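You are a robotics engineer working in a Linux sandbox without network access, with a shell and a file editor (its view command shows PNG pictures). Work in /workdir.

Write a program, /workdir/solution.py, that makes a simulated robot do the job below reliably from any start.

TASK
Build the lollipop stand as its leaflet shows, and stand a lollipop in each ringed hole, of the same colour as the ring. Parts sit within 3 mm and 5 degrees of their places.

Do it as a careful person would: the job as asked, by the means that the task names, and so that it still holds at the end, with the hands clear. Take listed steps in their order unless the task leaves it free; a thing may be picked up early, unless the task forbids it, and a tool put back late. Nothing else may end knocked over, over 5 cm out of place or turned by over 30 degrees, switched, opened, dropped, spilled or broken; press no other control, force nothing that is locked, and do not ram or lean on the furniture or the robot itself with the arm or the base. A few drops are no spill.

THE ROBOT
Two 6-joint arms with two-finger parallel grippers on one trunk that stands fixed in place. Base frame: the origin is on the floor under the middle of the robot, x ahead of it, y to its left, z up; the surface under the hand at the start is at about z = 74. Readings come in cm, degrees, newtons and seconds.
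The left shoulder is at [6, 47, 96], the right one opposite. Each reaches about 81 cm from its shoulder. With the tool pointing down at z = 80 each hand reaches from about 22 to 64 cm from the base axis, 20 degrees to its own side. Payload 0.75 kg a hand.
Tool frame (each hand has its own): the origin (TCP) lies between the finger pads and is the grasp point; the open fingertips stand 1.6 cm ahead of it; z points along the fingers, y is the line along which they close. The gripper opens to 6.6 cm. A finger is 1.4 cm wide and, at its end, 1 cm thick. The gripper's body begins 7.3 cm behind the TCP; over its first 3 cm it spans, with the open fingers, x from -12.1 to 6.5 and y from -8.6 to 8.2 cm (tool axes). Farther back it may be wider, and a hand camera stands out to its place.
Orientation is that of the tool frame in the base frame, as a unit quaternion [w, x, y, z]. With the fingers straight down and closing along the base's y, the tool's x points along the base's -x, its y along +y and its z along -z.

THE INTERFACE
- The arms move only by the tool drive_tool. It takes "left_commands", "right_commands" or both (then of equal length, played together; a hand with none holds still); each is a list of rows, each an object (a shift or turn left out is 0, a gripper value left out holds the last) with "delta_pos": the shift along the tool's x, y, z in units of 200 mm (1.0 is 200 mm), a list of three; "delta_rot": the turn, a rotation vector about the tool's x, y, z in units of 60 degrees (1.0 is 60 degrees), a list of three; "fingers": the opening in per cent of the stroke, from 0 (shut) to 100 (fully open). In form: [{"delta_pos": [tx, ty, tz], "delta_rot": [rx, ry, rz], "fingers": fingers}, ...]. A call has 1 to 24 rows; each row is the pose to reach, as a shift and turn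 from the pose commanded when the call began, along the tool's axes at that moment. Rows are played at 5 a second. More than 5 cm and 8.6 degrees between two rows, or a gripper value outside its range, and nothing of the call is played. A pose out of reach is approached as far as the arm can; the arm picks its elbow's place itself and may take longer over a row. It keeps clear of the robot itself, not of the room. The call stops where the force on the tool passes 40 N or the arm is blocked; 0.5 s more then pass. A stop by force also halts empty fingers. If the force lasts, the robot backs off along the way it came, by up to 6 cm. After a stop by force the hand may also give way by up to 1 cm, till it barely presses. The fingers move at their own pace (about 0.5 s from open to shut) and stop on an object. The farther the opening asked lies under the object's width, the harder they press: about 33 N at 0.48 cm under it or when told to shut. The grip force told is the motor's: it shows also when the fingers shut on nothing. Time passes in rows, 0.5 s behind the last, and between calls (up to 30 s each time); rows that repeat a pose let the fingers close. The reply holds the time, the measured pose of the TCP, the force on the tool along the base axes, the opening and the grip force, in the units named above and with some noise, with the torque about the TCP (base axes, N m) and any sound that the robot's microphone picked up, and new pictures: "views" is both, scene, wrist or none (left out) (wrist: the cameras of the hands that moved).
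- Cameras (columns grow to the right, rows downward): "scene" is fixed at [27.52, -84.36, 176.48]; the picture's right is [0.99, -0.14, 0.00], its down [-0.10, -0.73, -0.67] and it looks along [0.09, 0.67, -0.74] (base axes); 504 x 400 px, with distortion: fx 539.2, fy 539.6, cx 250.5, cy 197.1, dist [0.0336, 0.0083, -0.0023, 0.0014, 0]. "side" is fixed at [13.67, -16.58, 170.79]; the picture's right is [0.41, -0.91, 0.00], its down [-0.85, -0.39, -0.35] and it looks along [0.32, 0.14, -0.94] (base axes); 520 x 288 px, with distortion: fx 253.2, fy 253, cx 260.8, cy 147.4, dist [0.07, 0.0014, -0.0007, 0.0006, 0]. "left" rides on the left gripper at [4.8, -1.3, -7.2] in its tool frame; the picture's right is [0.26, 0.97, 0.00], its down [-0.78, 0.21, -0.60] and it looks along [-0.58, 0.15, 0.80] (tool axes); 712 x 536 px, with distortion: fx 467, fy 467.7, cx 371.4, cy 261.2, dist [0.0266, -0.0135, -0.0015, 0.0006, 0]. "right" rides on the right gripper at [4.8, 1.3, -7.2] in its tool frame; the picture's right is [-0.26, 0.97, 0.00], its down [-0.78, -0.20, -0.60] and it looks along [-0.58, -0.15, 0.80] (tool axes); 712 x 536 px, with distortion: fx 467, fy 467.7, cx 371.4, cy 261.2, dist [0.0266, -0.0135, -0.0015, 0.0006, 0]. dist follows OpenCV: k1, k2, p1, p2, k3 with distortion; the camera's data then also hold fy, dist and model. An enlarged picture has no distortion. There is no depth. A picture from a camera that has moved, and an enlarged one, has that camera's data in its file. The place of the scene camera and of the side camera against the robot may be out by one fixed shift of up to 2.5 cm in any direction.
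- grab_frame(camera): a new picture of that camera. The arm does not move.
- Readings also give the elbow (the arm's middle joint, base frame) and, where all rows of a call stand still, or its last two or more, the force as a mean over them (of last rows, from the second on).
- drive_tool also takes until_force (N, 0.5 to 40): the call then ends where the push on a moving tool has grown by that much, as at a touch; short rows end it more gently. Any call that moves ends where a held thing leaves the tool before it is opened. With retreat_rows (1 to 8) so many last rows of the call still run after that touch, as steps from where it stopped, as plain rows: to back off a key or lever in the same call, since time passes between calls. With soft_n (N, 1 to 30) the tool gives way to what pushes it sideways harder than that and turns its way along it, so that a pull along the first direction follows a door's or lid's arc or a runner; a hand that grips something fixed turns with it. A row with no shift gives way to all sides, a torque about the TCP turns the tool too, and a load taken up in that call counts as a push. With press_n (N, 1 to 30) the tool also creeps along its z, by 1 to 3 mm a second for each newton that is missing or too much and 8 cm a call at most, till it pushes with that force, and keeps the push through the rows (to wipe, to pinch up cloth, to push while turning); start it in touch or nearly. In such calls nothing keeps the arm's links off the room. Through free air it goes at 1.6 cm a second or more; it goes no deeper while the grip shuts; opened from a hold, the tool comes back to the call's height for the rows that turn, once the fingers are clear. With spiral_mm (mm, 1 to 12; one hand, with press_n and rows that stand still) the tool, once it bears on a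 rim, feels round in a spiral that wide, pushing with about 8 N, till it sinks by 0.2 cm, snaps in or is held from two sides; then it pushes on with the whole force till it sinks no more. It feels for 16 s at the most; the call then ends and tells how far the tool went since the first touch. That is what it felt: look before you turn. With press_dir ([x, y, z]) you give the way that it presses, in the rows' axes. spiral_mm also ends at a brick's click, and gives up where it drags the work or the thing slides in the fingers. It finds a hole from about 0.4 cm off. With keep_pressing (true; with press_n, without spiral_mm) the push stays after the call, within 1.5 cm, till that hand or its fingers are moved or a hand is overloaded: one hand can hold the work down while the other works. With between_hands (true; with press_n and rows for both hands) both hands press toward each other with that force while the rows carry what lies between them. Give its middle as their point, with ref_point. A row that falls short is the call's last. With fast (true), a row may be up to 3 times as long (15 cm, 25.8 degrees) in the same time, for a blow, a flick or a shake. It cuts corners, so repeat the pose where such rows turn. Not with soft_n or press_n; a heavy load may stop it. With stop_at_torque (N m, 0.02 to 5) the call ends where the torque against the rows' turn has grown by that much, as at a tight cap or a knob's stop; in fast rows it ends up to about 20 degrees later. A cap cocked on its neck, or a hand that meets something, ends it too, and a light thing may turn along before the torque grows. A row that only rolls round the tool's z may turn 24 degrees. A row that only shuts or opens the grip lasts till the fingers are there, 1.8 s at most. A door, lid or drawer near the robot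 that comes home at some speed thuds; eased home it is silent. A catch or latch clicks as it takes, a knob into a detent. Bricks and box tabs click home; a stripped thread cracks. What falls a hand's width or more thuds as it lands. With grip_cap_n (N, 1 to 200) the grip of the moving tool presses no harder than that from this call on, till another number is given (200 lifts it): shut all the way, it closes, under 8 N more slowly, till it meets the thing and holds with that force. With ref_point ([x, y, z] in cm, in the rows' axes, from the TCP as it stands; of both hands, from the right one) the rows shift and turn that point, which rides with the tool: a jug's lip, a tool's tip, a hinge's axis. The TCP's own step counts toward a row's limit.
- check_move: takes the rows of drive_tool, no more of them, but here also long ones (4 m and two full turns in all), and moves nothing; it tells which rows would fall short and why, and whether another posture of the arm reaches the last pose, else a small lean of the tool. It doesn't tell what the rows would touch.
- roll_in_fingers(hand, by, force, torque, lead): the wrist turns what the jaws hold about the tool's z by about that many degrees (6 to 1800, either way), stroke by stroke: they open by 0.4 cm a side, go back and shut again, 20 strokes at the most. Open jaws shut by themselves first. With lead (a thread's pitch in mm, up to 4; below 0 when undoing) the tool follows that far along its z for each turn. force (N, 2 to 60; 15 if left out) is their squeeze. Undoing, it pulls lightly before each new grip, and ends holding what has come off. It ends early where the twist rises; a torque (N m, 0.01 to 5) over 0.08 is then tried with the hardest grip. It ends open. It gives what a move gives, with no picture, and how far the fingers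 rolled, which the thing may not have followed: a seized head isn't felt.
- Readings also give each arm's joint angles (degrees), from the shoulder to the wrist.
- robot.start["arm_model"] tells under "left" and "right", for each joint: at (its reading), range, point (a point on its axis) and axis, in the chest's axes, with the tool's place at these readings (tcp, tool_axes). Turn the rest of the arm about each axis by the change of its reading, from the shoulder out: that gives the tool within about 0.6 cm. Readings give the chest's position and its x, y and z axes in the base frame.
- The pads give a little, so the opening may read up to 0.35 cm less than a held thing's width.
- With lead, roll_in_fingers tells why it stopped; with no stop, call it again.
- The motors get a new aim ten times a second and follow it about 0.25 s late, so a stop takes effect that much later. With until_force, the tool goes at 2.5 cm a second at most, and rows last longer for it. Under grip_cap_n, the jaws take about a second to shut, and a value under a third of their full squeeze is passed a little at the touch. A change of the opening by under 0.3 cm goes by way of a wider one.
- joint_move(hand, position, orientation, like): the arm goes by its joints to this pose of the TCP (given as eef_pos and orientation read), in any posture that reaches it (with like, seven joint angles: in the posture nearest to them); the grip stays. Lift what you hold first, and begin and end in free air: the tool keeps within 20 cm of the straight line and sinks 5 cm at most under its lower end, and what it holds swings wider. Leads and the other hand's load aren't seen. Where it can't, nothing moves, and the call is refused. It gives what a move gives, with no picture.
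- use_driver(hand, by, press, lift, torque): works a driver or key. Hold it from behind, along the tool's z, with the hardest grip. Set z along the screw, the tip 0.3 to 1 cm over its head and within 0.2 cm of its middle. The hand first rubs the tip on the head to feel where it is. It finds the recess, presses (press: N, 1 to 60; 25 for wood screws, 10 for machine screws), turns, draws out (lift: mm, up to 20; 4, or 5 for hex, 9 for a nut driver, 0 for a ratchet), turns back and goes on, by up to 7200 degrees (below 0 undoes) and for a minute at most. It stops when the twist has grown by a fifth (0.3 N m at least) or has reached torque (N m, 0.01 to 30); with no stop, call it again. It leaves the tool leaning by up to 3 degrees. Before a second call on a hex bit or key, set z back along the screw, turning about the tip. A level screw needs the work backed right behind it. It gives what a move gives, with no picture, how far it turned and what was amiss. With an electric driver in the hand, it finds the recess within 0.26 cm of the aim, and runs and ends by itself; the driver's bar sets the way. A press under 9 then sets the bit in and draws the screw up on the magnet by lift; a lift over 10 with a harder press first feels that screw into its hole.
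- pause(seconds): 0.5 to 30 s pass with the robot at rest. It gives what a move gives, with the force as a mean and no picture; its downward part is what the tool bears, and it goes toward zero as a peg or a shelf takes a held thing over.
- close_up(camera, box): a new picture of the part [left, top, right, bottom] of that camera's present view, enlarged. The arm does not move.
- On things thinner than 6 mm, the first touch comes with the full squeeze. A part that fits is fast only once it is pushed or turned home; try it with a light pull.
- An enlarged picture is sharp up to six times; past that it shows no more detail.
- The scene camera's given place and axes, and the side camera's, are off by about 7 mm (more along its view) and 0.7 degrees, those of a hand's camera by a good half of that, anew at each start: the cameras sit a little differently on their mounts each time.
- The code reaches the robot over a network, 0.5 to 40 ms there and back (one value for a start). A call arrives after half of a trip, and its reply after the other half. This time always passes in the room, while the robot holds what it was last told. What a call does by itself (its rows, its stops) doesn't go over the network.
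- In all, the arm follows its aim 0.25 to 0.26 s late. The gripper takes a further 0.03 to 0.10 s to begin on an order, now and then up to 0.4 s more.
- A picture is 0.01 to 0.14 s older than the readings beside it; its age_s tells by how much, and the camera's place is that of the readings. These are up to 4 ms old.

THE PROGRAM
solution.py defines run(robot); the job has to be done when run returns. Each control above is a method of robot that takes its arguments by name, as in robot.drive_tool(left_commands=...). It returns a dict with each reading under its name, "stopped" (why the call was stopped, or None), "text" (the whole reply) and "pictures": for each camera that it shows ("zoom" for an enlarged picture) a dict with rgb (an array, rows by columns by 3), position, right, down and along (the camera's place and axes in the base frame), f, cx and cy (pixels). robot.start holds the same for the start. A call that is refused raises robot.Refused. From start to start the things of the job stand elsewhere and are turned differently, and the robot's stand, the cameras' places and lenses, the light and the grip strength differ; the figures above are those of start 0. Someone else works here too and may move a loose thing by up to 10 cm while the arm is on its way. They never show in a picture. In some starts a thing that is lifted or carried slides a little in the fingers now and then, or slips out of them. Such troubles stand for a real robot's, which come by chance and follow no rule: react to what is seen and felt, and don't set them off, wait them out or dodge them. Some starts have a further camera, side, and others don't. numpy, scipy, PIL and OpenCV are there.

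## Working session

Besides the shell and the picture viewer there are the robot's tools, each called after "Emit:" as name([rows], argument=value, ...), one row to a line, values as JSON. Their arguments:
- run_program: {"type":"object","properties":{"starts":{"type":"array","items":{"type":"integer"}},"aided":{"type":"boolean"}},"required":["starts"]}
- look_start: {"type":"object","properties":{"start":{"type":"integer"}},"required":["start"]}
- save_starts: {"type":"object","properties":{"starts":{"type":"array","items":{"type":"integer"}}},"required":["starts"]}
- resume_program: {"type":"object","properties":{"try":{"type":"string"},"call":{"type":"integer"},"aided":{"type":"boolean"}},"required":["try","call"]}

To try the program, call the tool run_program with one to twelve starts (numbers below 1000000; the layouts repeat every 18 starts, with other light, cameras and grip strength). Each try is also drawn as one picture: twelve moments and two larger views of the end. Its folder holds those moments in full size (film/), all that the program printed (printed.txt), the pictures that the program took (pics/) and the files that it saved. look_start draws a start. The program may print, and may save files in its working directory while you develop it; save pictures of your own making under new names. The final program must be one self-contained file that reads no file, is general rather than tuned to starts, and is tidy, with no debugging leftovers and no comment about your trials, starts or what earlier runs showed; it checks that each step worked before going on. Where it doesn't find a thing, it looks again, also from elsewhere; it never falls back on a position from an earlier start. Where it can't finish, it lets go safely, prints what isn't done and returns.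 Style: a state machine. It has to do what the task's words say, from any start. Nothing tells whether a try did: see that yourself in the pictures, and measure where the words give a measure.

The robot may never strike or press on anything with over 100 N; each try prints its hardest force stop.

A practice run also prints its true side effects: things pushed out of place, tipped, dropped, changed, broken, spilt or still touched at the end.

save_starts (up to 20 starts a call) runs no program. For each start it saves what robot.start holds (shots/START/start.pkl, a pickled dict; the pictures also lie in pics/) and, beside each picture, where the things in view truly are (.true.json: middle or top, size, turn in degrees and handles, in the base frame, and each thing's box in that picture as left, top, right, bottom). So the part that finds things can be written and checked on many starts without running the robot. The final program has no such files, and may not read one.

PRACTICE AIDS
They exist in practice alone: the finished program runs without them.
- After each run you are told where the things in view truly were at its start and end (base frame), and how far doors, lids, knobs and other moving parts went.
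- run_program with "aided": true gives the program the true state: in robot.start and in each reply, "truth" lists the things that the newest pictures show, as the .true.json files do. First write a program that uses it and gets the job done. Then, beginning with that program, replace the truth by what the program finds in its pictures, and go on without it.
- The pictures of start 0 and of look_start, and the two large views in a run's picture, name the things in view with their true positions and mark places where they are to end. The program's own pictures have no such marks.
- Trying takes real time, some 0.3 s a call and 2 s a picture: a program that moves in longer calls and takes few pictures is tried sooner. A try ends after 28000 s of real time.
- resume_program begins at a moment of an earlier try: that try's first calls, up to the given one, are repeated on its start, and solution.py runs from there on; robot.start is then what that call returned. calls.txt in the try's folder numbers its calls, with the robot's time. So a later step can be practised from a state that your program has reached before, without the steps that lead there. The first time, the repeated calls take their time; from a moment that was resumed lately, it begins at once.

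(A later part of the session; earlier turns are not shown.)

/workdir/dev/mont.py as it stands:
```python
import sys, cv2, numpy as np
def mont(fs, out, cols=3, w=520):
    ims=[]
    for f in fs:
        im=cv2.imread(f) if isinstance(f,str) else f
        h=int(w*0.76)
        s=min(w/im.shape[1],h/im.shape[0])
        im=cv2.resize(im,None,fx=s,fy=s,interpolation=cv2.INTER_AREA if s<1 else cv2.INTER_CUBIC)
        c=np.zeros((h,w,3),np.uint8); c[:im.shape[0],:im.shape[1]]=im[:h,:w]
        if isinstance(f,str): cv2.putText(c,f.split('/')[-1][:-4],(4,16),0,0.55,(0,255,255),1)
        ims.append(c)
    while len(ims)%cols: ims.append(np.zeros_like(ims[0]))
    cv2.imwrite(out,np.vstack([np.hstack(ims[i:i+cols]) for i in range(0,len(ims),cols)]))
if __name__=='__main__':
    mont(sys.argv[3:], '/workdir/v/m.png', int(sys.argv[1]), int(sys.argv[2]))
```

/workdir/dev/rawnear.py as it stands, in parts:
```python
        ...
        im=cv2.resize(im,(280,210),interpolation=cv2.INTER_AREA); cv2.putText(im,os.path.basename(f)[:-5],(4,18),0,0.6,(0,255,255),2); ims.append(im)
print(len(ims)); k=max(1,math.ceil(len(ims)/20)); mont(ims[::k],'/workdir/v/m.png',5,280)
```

Emit:
run_program(starts=[490,491,492,493,494,495,496,497,498,499])

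```text
start 490: the program ran to its end; ended at 935 s after 376 calls; force stops 0; side effects: none; picture: runs/079_start490/film.png
truly, at the start (base frame, cm): stand post middle [36.5, -21.8, 79.5], turned -114.0 degrees; stand post middle [33.6, -28.2, 79.5], turned -114.0 degrees; stand shelf middle [28.8, -5.0, 74.9], turned -99.0 degrees; lollipop sign middle [43.5, -28.8, 80.7], turned -114.0 degrees; purple lollipop middle [56.8, 26.5, 74.9], turned 39.0 degrees; blue lollipop middle [34.9, 27.2, 74.9], turned -75.0 degrees; pink lollipop middle [44.2, 10.7, 76.0], turned 150.0 degrees; red lollipop middle [48.9, 27.3, 74.9], turned -122.0 degrees; yellow lollipop middle [32.0, 21.4, 78.8], turned -99.0 degrees; green lollipop middle [53.4, -12.6, 74.9], turned 30.0 degrees; orange lollipop middle [54.5, 8.9, 74.9], turned -40.0 degrees; brown lollipop middle [38.4, 14.7, 78.8], turned -129.0 degrees; lollipop holder middle [41.8, 18.0, 75.0], turned -90.0 degrees; stand base middle [41.8, -3.5, 75.3], turned -90.0 degrees; parts holder middle [39.2, -26.8, 75.0], turned -114.0 degrees; folded orange t-shirt middle [42.0, 44.5, 77.1], turned -89.0 degrees
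truly, at the end (base frame, cm): stand post middle [45.3, 5.1, 80.1], turned -65.0 degrees; stand post middle [45.3, -12.1, 80.1], turned 137.0 degrees; stand shelf middle [45.3, -3.5, 84.5], turned -90.0 degrees; lollipop sign middle [46.6, -3.5, 90.1], turned -90.0 degrees; purple lollipop middle [44.1, 1.5, 88.4], turned 108.0 degrees; blue lollipop middle [44.5, -3.1, 88.4], turned 91.0 degrees; pink lollipop middle [44.7, -8.8, 88.4], turned 117.0 degrees; red lollipop middle [38.0, 4.2, 79.2], turned 40.0 degrees; yellow lollipop middle [38.0, -0.8, 79.2], turned 152.0 degrees; green lollipop middle [37.9, -5.9, 79.2], turned 62.0 degrees; orange lollipop middle [38.0, -11.2, 79.2], turned 51.0 degrees; folded orange t-shirt middle [42.0, 44.5, 77.1], turned -89.0 degrees; green toffee middle [39.5, -48.7, 75.2], turned -96.0 degrees; purple toffee middle [39.9, -53.9, 75.2], turned 134.0 degrees; purple toffee middle [32.0, -48.0, 75.2], turned 172.0 degrees; green toffee middle [32.1, -53.1, 75.2], turned 77.0 degrees
The stand is built and filled.

start 491: the program ran to its end; ended at 1028 s after 405 calls; force stops 0; side effects: none; picture: runs/079_start491/film.png
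truly, at the start (base frame, cm): stand post middle [38.3, -19.1, 79.5], turned -95.0 degrees; stand post middle [37.6, -26.1, 79.5], turned -95.0 degrees; stand shelf middle [35.0, 1.1, 74.9], turned -99.0 degrees; lollipop sign middle [47.1, -23.5, 80.7], turned -95.0 degrees; purple lollipop middle [50.8, 16.2, 74.9], turned 81.0 degrees; blue lollipop middle [30.7, 31.0, 74.9], turned -133.0 degrees; pink lollipop middle [53.9, 30.9, 74.9], turned -106.0 degrees; red lollipop middle [63.8, 30.6, 74.9], turned 79.0 degrees; yellow lollipop middle [59.7, 8.2, 74.9], turned -172.0 degrees; green lollipop middle [57.4, -0.8, 74.9], turned -146.0 degrees; orange lollipop middle [42.8, 32.1, 74.9], turned -126.0 degrees; brown lollipop middle [43.4, 19.7, 78.8], turned -129.0 degrees; stand base middle [46.8, 1.5, 75.3], turned -90.0 degrees; lollipop holder middle [46.8, 23.0, 75.0], turned -90.0 degrees; parts holder middle [42.4, -23.1, 75.0], turned -95.0 degrees; folded orange t-shirt middle [47.0, 49.5, 77.1], turned -89.0 degrees
truly, at the end (base frame, cm): stand post middle [50.3, 10.1, 80.1], turned 21.0 degrees; stand post middle [50.3, -7.1, 80.1], turned -4.0 degrees; stand shelf middle [50.3, 1.5, 84.5], turned -90.0 degrees; lollipop sign middle [51.6, 1.5, 90.1], turned -90.0 degrees; purple lollipop middle [49.8, 6.6, 88.4], turned 93.0 degrees; blue lollipop middle [49.1, 1.5, 88.4], turned 92.0 degrees; pink lollipop middle [49.5, -3.2, 88.4], turned 81.0 degrees; red lollipop middle [42.9, 9.0, 79.2], turned 75.0 degrees; yellow lollipop middle [43.3, 4.1, 79.2], turned 87.0 degrees; green lollipop middle [42.9, -1.0, 79.2], turned 57.0 degrees; orange lollipop middle [43.3, -6.2, 79.2], turned 58.0 degrees; green toffee middle [38.5, -53.1,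 75.2], turned -106.0 degrees; folded orange t-shirt middle [47.0, 49.5, 77.1], turned -89.0 degrees; green toffee middle [37.1, -48.1, 75.2], turned 77.0 degrees; purple toffee middle [36.5, -57.7, 75.2], turned 168.0 degrees; purple toffee middle [44.9, -48.9, 75.2], turned 134.0 degrees
The stand is built and filled.

start 492: the program ran to its end; ended at 848 s after 345 calls; force stops 0; side effects: none; picture: runs/079_start492/film.png
truly, at the start (base frame, cm): stand post middle [37.6, -21.7, 79.5], turned -68.0 degrees; stand post middle [40.1, -28.2, 79.5], turned -68.0 degrees; stand shelf middle [36.1, 2.7, 74.9], turned -94.0 degrees; lollipop sign middle [47.4, -21.6, 80.7], turned -68.0 degrees; purple lollipop middle [55.0, 32.8, 74.9], turned 165.0 degrees; blue lollipop middle [36.2, 34.6, 74.9], turned -96.0 degrees; pink lollipop middle [60.1, 14.7, 75.3], turned -57.0 degrees; red lollipop middle [57.9, 0.8, 74.9], turned 97.0 degrees; yellow lollipop middle [46.3, 33.2, 74.9], turned 58.0 degrees; green lollipop middle [65.7, 31.7, 74.9], turned -125.0 degrees; orange lollipop middle [30.6, 28.1, 74.9], turned -32.0 degrees; brown lollipop middle [43.4, 19.7, 78.8], turned -129.0 degrees; lollipop holder middle [46.8, 23.0, 75.0], turned -90.0 degrees; folded orange t-shirt middle [47.0, 49.5, 77.1], turned -89.0 degrees; folded orange t-shirt middle [47.3, 50.0, 75.0], turned -91.0 degrees; stand base middle [46.8, 1.5, 75.3], turned -90.0 degrees
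truly, at the end (base frame, cm): stand post middle [50.3, 10.1, 80.1], turned 18.0 degrees; stand post middle [50.3, -7.1, 80.1], turned -116.0 degrees; stand shelf middle [50.3, 1.5, 84.5], turned -90.0 degrees; lollipop sign middle [51.9, 1.5, 90.1], turned -90.0 degrees; purple lollipop middle [49.9, 6.6, 88.4], turned 124.0 degrees; blue lollipop middle [49.3, 1.3, 88.4], turned 93.0 degrees; pink lollipop middle [49.5, -3.1, 88.4], turned 83.0 degrees; red lollipop middle [43.2, 8.9, 79.2], turned 75.0 degrees; yellow lollipop middle [43.2, 3.9, 79.2], turned 70.0 degrees; green lollipop middle [43.0, -0.8, 79.2], turned 61.0 degrees; orange lollipop middle [43.3, -6.1, 79.2], turned 88.0 degrees; folded orange t-shirt middle [47.0, 49.5, 77.1], turned -89.0 degrees; purple toffee middle [37.0, -43.0, 75.2], turned 172.0 degrees; green toffee middle [44.5, -43.7, 75.2], turned -96.0 degrees; low sweet bin middle [45.8, -51.0, 76.5], turned -90.0 degrees; green toffee middle [46.8, -53.8, 75.2], turned 93.0 degrees
The stand is built and filled.

start 493: the program ran to its end; ended at 736 s after 300 calls; force stops 0; side effects: none; picture: runs/079_start493/film.png
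truly, at the start (base frame, cm): stand post middle [48.4, -19.7, 79.5], turned -95.0 degrees; stand post middle [47.8, -26.7, 79.5], turned -95.0 degrees; stand shelf middle [33.9, -14.3, 74.9], turned 107.0 degrees; lollipop sign middle [57.3, -24.0, 80.7], turned -95.0 degrees; purple lollipop middle [67.4, 34.2, 74.9], turned 94.0 degrees; blue lollipop middle [32.8, 33.9, 74.9], turned -38.0 degrees; pink lollipop middle [33.8, 9.8, 74.9], turned -63.0 degrees; red lollipop middle [32.6, 22.4, 74.9], turned -152.0 degrees; yellow lollipop middle [43.3, 34.2, 74.9], turned 94.0 degrees; green lollipop middle [59.5, -8.5, 74.9], turned -142.0 degrees; orange lollipop middle [60.8, 32.5, 74.9], turned -70.0 degrees; brown lollipop middle [43.4, 19.7, 78.8], turned -129.0 degrees; lollipop holder middle [46.8, 23.0, 75.0], turned -90.0 degrees; folded orange t-shirt middle [47.0, 49.5, 77.1], turned -89.0 degrees; folded orange t-shirt middle [47.3, 49.9, 75.0], turned -91.0 degrees; stand base middle [46.8, 1.5, 75.3], turned -90.0 degrees
truly, at the end (base frame, cm): stand post middle [50.3, -7.1, 80.1], turned -121.0 degrees; stand post middle [50.3, 10.1, 80.1], turned -68.0 degrees; stand shelf middle [50.3, 1.5, 84.5], turned -90.0 degrees; lollipop sign middle [51.6, 1.5, 90.1], turned -90.0 degrees; purple lollipop middle [49.6, 6.4, 88.4], turned -163.0 degrees; blue lollipop middle [49.3, 1.6, 88.4], turned 91.0 degrees; pink lollipop middle [49.5, -3.9, 88.4], turned 87.0 degrees; red lollipop middle [42.9, 9.0, 79.2], turned 58.0 degrees; yellow lollipop middle [43.3, 3.8, 79.2], turned 72.0 degrees; green lollipop middle [42.9, -0.9, 79.2], turned 76.0 degrees; orange lollipop middle [43.2, -5.9, 79.2], turned 79.0 degrees; folded orange t-shirt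 middle [47.0, 49.5, 77.1], turned -89.0 degrees; green toffee middle [37.1, -48.1, 75.2], turned 77.0 degrees; green toffee middle [38.5, -53.1, 75.2], turned -106.0 degrees; purple toffee middle [36.5, -57.7, 75.2], turned 168.0 degrees; purple toffee middle [37.0, -43.0, 75.2], turned 172.0 degrees
The stand is built and filled.

start 494: the program ran to its end; ended at 786 s after 312 calls; force stops 0; side effects: none; picture: runs/079_start494/film.png
truly, at the start (base frame, cm): stand post middle [36.4, -28.6, 79.5], turned -89.0 degrees; stand post middle [36.6, -35.5, 79.5], turned -89.0 degrees; stand shelf middle [33.6, -5.4, 74.9], turned -93.0 degrees; lollipop sign middle [45.8, -31.9, 80.7], turned -89.0 degrees; purple lollipop middle [55.2, -27.9, 74.9], turned -127.0 degrees; blue lollipop middle [62.8, 19.4, 74.9], turned 166.0 degrees; pink lollipop middle [58.3, 1.0, 74.9], turned -14.0 degrees; red lollipop middle [33.0, 16.2, 74.9], turned -28.0 degrees; yellow lollipop middle [32.6, 24.1, 74.9], turned 141.0 degrees; green lollipop middle [39.2, 23.9, 74.9], turned 121.0 degrees; orange lollipop middle [55.9, 26.2, 74.9], turned -5.0 degrees; parts holder middle [41.0, -32.0, 75.0], turned -89.0 degrees; stand base middle [46.8, -8.5, 75.3], turned -90.0 degrees; brown lollipop middle [43.4, 9.7, 78.8], turned -129.0 degrees; green toffee middle [38.5, -47.5, 75.2], turned -89.0 degrees; purple toffee middle [46.4, -49.0, 75.2], turned -11.0 degrees
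truly, at the end (base frame, cm): stand post middle [50.3, -17.1, 80.1], turned 45.0 degrees; stand post middle [50.3, 0.1, 80.1], turned -101.0 degrees; stand shelf middle [50.3, -8.5, 84.5], turned -90.0 degrees; lollipop sign middle [51.9, -8.4, 90.1], turned -90.0 degrees; purple lollipop middle [49.1, -3.7, 88.4], turned 92.0 degrees; blue lollipop middle [49.1, -8.6, 88.4], turned 51.0 degrees; pink lollipop middle [49.6, -13.8, 88.4], turned 87.0 degrees; red lollipop middle [42.9, -1.0, 79.2], turned 65.0 degrees; yellow lollipop middle [43.2, -6.1, 79.2], turned 62.0 degrees; green lollipop middle [43.3, -11.1, 79.2], turned 61.0 degrees; orange lollipop middle [42.9, -16.1, 79.2], turned 52.0 degrees; purple toffee middle [37.0, -53.0, 75.2], turned 172.0 degrees; green toffee middle [38.5, -47.5, 75.2], turned -89.0 degrees; green toffee middle [44.5, -53.7, 75.2], turned -96.0 degrees; purple toffee middle [46.4, -49.0, 75.2], turned -11.0 degrees; folded orange t-shirt middle [47.0, 39.6, 77.1], turned -89.0 degrees
The stand is built and filled.

start 495: the program ran to its end; ended at 1210 s after 467 calls; force stops 0; side effects: none; picture: runs/079_start495/film.png
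truly, at the start (base frame, cm): stand post middle [30.1, -19.9, 79.5], turned -99.0 degrees; stand post middle [28.9, -26.9, 79.5], turned -99.0 degrees; stand shelf middle [30.4, -3.3, 74.9], turned -92.0 degrees; lollipop sign middle [38.6, -24.9, 80.7], turned -99.0 degrees; purple lollipop middle [55.2, 16.6, 74.9], turned 169.0 degrees; blue lollipop middle [30.9, 15.8, 74.9], turned 88.0 degrees; pink lollipop middle [53.6, 6.6, 74.9], turned -20.0 degrees; red lollipop middle [53.2, -3.2, 74.9], turned -130.0 degrees; yellow lollipop middle [59.4, 33.1, 74.9], turned 67.0 degrees; green lollipop middle [51.2, 10.2, 74.9], turned 154.0 degrees; orange lollipop middle [39.5, 36.4, 74.9], turned -91.0 degrees; brown lollipop middle [38.4, 19.7, 78.8], turned -129.0 degrees; lollipop holder middle [41.8, 23.0, 75.0], turned -90.0 degrees; stand base middle [41.8, 1.5, 75.3], turned -90.0 degrees; folded orange t-shirt middle [42.0, 49.5, 77.1], turned -89.0 degrees; parts holder middle [33.9, -24.1, 75.0], turned -99.0 degrees
truly, at the end (base frame, cm): stand post middle [45.3, 10.1, 80.1], turned 28.0 degrees; stand post middle [45.3, -7.1, 80.1], turned 115.0 degrees; stand shelf middle [45.3, 1.5, 84.5], turned -90.0 degrees; lollipop sign middle [46.7, 1.5, 90.1], turned -90.0 degrees; purple lollipop middle [44.2, 6.7, 88.4], turned 1.0 degrees; blue lollipop middle [44.4, 1.8, 88.4], turned 88.0 degrees; pink lollipop middle [44.5, -3.1, 88.4], turned 104.0 degrees; red lollipop middle [38.2, 9.1, 79.2], turned 60.0 degrees; yellow lollipop middle [38.2, 3.9, 79.2], turned 52.0 degrees; green lollipop middle [38.0, -1.2, 79.2], turned 32.0 degrees; orange lollipop middle [38.1, -5.9, 79.2], turned -92.0 degrees; folded orange t-shirt middle [42.0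, 49.5, 77.1], turned -89.0 degrees; green toffee middle [33.5, -53.1, 75.2], turned -106.0 degrees; purple toffee middle [39.9, -48.9, 75.2], turned 134.0 degrees; folded orange t-shirt middle [42.3, 50.0, 75.0], turned -91.0 degrees; green toffee middle [41.8, -53.8, 75.2], turned 93.0 degrees
Setback: the left arm stopped (stopped in row 9 (left hand): the held thing left the tool; the commanded pose is now the measured one).
The stand is built and filled.

start 496: the program ran to its end; ended at 956 s after 390 calls; force stops 0; side effects: none; picture: runs/079_start496/film.png
truly, at the start (base frame, cm): stand post middle [51.8, -26.5, 79.5], turned -83.0 degrees; stand post middle [52.7, -33.4, 79.5], turned -83.0 degrees; stand shelf middle [38.6, -15.1, 74.9], turned 87.0 degrees; lollipop sign middle [61.4, -28.8, 80.7], turned -83.0 degrees; purple lollipop middle [65.0, 23.6, 74.9], turned -130.0 degrees; blue lollipop middle [36.9, 23.6, 74.9], turned -27.0 degrees; pink lollipop middle [42.5, 9.5, 74.9], turned -72.0 degrees; red lollipop middle [50.4, 29.2, 74.9], turned 158.0 degrees; yellow lollipop middle [62.9, -14.5, 74.9], turned -120.0 degrees; green lollipop middle [41.6, 4.8, 74.9], turned -13.0 degrees; orange lollipop middle [62.1, 29.9, 74.9], turned -96.0 degrees; green toffee middle [42.3, -69.0, 75.2], turned 99.0 degrees; purple toffee middle [41.5, -62.7, 75.2], turned 168.0 degrees; brown lollipop middle [48.4, 14.7, 78.8], turned -129.0 degrees; green toffee middle [43.5, -58.1, 75.2], turned -106.0 degrees; purple toffee middle [50.3, -67.7, 75.2], turned -83.0 degrees
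truly, at the end (base frame, cm): stand post middle [55.3, 5.1, 80.1], turned -37.0 degrees; stand post middle [55.3, -12.1, 80.1], turned -4.0 degrees; stand shelf middle [55.3, -3.5, 84.5], turned -90.0 degrees; lollipop sign middle [56.6, -3.6, 90.1], turned -90.0 degrees; purple lollipop middle [54.3, 1.6, 88.4], turned 91.0 degrees; blue lollipop middle [54.4, -3.2, 88.4], turned 58.0 degrees; pink lollipop middle [54.8, -8.7, 88.4], turned 76.0 degrees; red lollipop middle [48.2, 4.2, 79.2], turned 77.0 degrees; yellow lollipop middle [48.3, -0.9, 79.2], turned 89.0 degrees; green lollipop middle [48.2, -5.9, 79.2], turned 92.0 degrees; orange lollipop middle [48.1, -10.9, 79.2], turned 42.0 degrees; green toffee middle [42.1, -53.1, 75.2], turned 77.0 degrees; purple toffee middle [42.0, -48.0, 75.2], turned 172.0 degrees; green toffee middle [43.5, -58.1, 75.2], turned -106.0 degrees; folded orange t-shirt middle [52.0, 44.5, 77.1], turned -89.0 degrees; green toffee middle [43.5, -42.5, 75.2], turned -89.0 degrees
Setback: the right arm stopped (stopped in row 5 (right hand): the held thing left the tool; the commanded pose is now the measured one).
The stand is built and filled.

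start 497: the program ran to its end; ended at 1233 s after 475 calls; force stops 0; side effects: none; picture: runs/079_start497/film.png
truly, at the start (base frame, cm): stand post middle [47.8, -25.2, 79.5], turned -92.0 degrees; stand post middle [47.6, -32.2, 79.5], turned -92.0 degrees; stand shelf middle [35.4, -14.2, 74.9], turned -92.0 degrees; lollipop sign middle [57.0, -29.0, 80.7], turned -92.0 degrees; purple lollipop middle [45.2, 28.1, 74.9], turned -78.0 degrees; blue lollipop middle [68.9, 21.0, 74.9], turned 73.0 degrees; pink lollipop middle [33.2, 9.1, 74.9], turned -178.0 degrees; red lollipop middle [58.2, -12.2, 74.9], turned -47.0 degrees; yellow lollipop middle [36.5, 21.3, 74.9], turned 72.0 degrees; green lollipop middle [31.7, 23.5, 74.9], turned -110.0 degrees; orange lollipop middle [58.0, -5.2, 74.9], turned 103.0 degrees; brown lollipop middle [43.4, 9.7, 78.8], turned -129.0 degrees; stand base middle [46.8, -8.5, 75.3], turned -90.0 degrees; lollipop holder middle [46.8, 13.0, 75.0], turned -90.0 degrees; parts holder middle [52.2, -28.9, 75.0], turned -92.0 degrees; folded orange t-shirt middle [47.0, 39.6, 77.1], turned -89.0 degrees
truly, at the end (base frame, cm): stand post middle [50.3, -17.1, 80.1], turned 169.0 degrees; stand post middle [50.3, 0.1, 80.1], turned -32.0 degrees; stand shelf middle [50.2, -8.5, 84.5], turned -90.0 degrees; lollipop sign middle [51.9, -8.4, 90.1], turned -90.0 degrees; purple lollipop middle [49.2, -3.2, 88.4], turned -20.0 degrees; blue lollipop middle [49.4, -8.1, 88.4], turned 87.0 degrees; pink lollipop middle [49.4, -13.8, 88.4], turned 56.0 degrees; red lollipop middle [43.2, -1.1, 79.2], turned 88.0 degrees; yellow lollipop middle [43.3, -5.9, 79.2], turned 60.0 degrees; green lollipop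 middle [42.9, -10.8, 79.2], turned 64.0 degrees; orange lollipop middle [43.2, -16.1, 79.2], turned 161.0 degrees; purple toffee middle [37.0, -53.0, 75.2], turned 172.0 degrees; green toffee middle [38.5, -47.5, 75.2], turned -89.0 degrees; green toffee middle [37.1, -58.1, 75.2], turned 77.0 degrees; green toffee middle [44.5, -53.7, 75.2], turned -96.0 degrees; purple toffee middle [46.4, -49.0, 75.2], turned -11.0 degrees
The stand is built and filled.

start 498: the program ran to its end; ended at 1047 s after 413 calls; force stops 0; side effects: none; picture: runs/079_start498/film.png
truly, at the start (base frame, cm): stand post middle [41.1, -16.9, 79.5], turned -123.0 degrees; stand post middle [37.3, -22.8, 79.5], turned -123.0 degrees; stand shelf middle [31.6, 0.0, 74.9], turned -94.0 degrees; lollipop sign middle [47.0, -24.8, 80.7], turned -123.0 degrees; purple lollipop middle [31.5, 21.5, 74.9], turned -142.0 degrees; blue lollipop middle [57.0, 33.0, 74.9], turned -50.0 degrees; pink lollipop middle [34.6, 31.4, 74.9], turned -77.0 degrees; red lollipop middle [42.4, 33.1, 74.9], turned 72.0 degrees; yellow lollipop middle [69.1, 29.3, 74.9], turned 118.0 degrees; green lollipop middle [57.7, -1.5, 74.9], turned -142.0 degrees; orange lollipop middle [31.0, 15.4, 74.9], turned -138.0 degrees; brown lollipop middle [43.4, 19.7, 78.8], turned -129.0 degrees; stand base middle [46.8, 1.5, 75.3], turned -90.0 degrees; parts holder middle [43.0, -22.3, 75.0], turned -123.0 degrees; lollipop holder middle [46.8, 23.0, 75.0], turned -90.0 degrees; green toffee middle [38.5, -37.5, 75.2], turned -89.0 degrees
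truly, at the end (base frame, cm): stand post middle [50.3, -7.1, 80.1], turned -31.0 degrees; stand post middle [50.3, 10.1, 80.1], turned -133.0 degrees; stand shelf middle [50.3, 1.5, 84.5], turned -90.0 degrees; lollipop sign middle [51.6, 1.5, 90.1], turned -90.0 degrees; purple lollipop middle [49.1, 6.6, 88.4], turned 91.0 degrees; blue lollipop middle [49.8, 1.7, 88.4], turned 87.0 degrees; pink lollipop middle [49.3, -3.8, 88.4], turned 97.0 degrees; red lollipop middle [42.9, 9.1, 79.2], turned 77.0 degrees; yellow lollipop middle [43.3, 3.9, 79.2], turned 56.0 degrees; green lollipop middle [43.0, -1.1, 79.2], turned 91.0 degrees; orange lollipop middle [43.3, -6.0, 79.2], turned 40.0 degrees; folded orange t-shirt middle [47.0, 49.5, 77.1], turned -89.0 degrees; green toffee middle [38.5, -53.1, 75.2], turned -106.0 degrees; green toffee middle [37.1, -48.1, 75.2], turned 77.0 degrees; purple toffee middle [36.5, -57.7, 75.2], turned 168.0 degrees; purple toffee middle [37.0, -43.0, 75.2], turned 172.0 degrees
Setback: something holds up the left hand.
Setback: the shelf is not where it was.
Setback: the tip of the blue lollipop is not to be seen.
The stand is built and filled.

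start 499: the program ran to its end; ended at 896 s after 357 calls; force stops 0; side effects: none; picture: runs/079_start499/film.png
truly, at the start (base frame, cm): stand post middle [33.6, -30.5, 79.5], turned -70.0 degrees; stand post middle [36.0, -37.1, 79.5], turned -70.0 degrees; stand shelf middle [35.3, -4.7, 74.9], turned -94.0 degrees; lollipop sign middle [43.5, -30.7, 80.7], turned -70.0 degrees; purple lollipop middle [60.1, 7.2, 75.3], turned -59.0 degrees; blue lollipop middle [36.5, 23.0, 74.9], turned 81.0 degrees; pink lollipop middle [30.9, 13.4, 74.9], turned -12.0 degrees; red lollipop middle [46.6, 24.4, 74.9], turned -19.0 degrees; yellow lollipop middle [64.4, 17.5, 74.9], turned 104.0 degrees; green lollipop middle [63.5, 26.8, 74.9], turned 164.0 degrees; orange lollipop middle [30.6, 24.2, 74.9], turned 40.0 degrees; brown lollipop middle [43.4, 9.7, 78.8], turned -129.0 degrees; stand base middle [46.8, -8.5, 75.3], turned -90.0 degrees; lollipop holder middle [46.8, 13.0, 75.0], turned -90.0 degrees; folded orange t-shirt middle [47.0, 39.5, 77.1], turned -89.0 degrees; folded orange t-shirt middle [47.3, 40.0, 75.0], turned -91.0 degrees
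truly, at the end (base frame, cm): stand post middle [50.3, 0.1, 80.1], turned 59.0 degrees; stand post middle [50.3, -17.1, 80.1], turned 92.0 degrees; stand shelf middle [50.3, -8.5, 84.5], turned -90.0 degrees; lollipop sign middle [51.7, -8.4, 90.1], turned -90.0 degrees; purple lollipop middle [49.3, -3.4, 88.4], turned 83.0 degrees; blue lollipop middle [49.2, -8.3, 88.4], turned 73.0 degrees; pink lollipop middle [49.9, -13.5, 88.4], turned 92.0 degrees; red lollipop middle [43.2, -0.9, 79.2], turned 84.0 degrees; yellow lollipop middle [43.2, -5.8, 79.2], turned 63.0 degrees; green lollipop middle [43.2, -11.0, 79.2], turned 79.0 degrees; orange lollipop middle [43.3, -16.1, 79.2], turned 49.0 degrees; purple toffee middle [37.0, -53.0, 75.2], turned 172.0 degrees; green toffee middle [38.5, -47.5, 75.2], turned -89.0 degrees; green toffee middle [37.1, -58.1, 75.2], turned 77.0 degrees; folded orange t-shirt middle [47.0, 39.6, 77.1], turned -89.0 degrees; green toffee middle [44.5, -53.7, 75.2], turned -96.0 degrees
The stand is built and filled.
```

```bash
cd /workdir/dev; rm -f ../v/m.png; cat > t100.py <<'EOF'
from devlib import *
ims=[]
for r in sorted(glob.glob('/workdir/runs/%s_start*'%sys.argv[1])):
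    f=sorted(glob.glob(r+'/pics/*_left.png'),key=lambda f:int(os.path.basename(f).split('_')[0]))[-2]
    im=cv2.resize(cv2.imread(f),(400,300),interpolation=cv2.INTER_AREA); cv2.putText(im,r[-3:],(4,22),0,0.8,(0,255,255),2); ims.append(im)
mont(ims,'/workdir/v/m.png',4,400)
EOF
python3 t100.py 079; cat t95.py | head -30
```

```text
import numpy as np
# base, post, post, shelf, sign, purple, blue, pink, red, yellow, green, orange (true middles at the end)
D={360:[(46.8,-3.5),(50.3,5.1),(50.3,-12.1),(50.3,-3.5),(51.6,-3.4),(49.4,1.8),(49.7,-3.8),(49.5,-8.1),(42.9,4.1),(43.1,-1.0),(43.0,-5.8),(43.2,-11.0)],
361:[(46.8,1.5),(50.3,10.1),(50.3,-7.1),(50.3,1.5),(51.5,1.6),(49.3,6.5),(49.6,1.2),(49.8,-3.5),(43.1,9.0),(43.3,4.0),(42.9,-0.9),(42.9,-6.0)],
362:[(46.8,-8.5),(50.3,0.1),(50.3,-17.1),(50.3,-8.5),(51.7,-8.6),(49.3,-3.3),(49.5,-8.8),(49.2,-13.7),(42.8,-1.0),(43.2,-6.1),(43.2,-11.0),(43.3,-15.9)],
363:[(41.8,-3.5),(45.3,5.1),(45.3,-12.1),(45.2,-3.5),(46.5,-3.4),(44.1,1.6),(44.1,-3.4),(44.4,-8.8),(38.1,4.2),(38.2,-0.9),(38.2,-6.2),(38.3,-11.0)],
364:[(41.8,-3.5),(45.3,5.1),(45.3,-12.1),(45.3,-3.5),(47.0,-3.4),(44.1,1.5),(44.9,-3.4),(44.9,-8.5),(38.0,4.2),(37.9,-1.0),(38.3,-6.0),(38.0,-10.8)],
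365:[(46.8,1.5),(50.3,10.1),(50.3,-7.1),(50.3,1.5),(52.0,1.5),(49.1,6.6),(49.2,1.6),(49.4,-3.9),(43.3,8.9),(43.2,3.9),(43.2,-0.9),(43.0,-6.1)],
366:[(46.8,1.5),(50.3,10.1),(50.3,-7.1),(50.3,1.5),(51.6,1.6),(49.1,6.5),(49.3,1.7),(49.2,-3.3),(43.0,9.0),(43.3,3.8),(43.3,-1.1),(43.2,-6.1)],
367:[(46.8,1.5),(50.3,10.1),(50.3,-7.1),(50.3,1.5),(52.0,1.4),(49.3,6.8),(49.8,1.8),(49.9,-3.5),(43.3,9.1),(43.0,4.1),(43.3,-1.0),(42.9,-6.1)],
368:[(46.8,-8.5),(50.3,0.1),(50.3,-17.1),(50.3,-8.5),(52.0,-8.4),(49.4,-3.5),(49.2,-8.7),(49.2,-13.5),(43.3,-0.9),(43.2,-6.1),(43.2,-11.1),(43.3,-16.0)],
369:[(41.8,1.5),(45.3,10.1),(45.3,-7.1),(45.3,1.5),(46.6,1.6),(44.5,6.9),(44.4,1.2),(44.2,-3.6),(38.2,8.9),(38.0,4.2),(38.3,-1.2),(38.2,-6.1)]}
N=np.array([(3.5,8.6),(3.5,-8.6),(3.5,0),(5,0),(2.7,5),(2.7,0),(2.7,-5),(-3.7,7.5),(-3.7,2.5),(-3.7,-2.5),(-3.7,-7.5)])
print('     post post shelf sign | shelf lollipops | base lollipops (mm)')
for s,r in D.items():
    r=np.array(r); print(s,np.round(10*np.linalg.norm(r[1:]-r[0]-N,axis=1),1))
```

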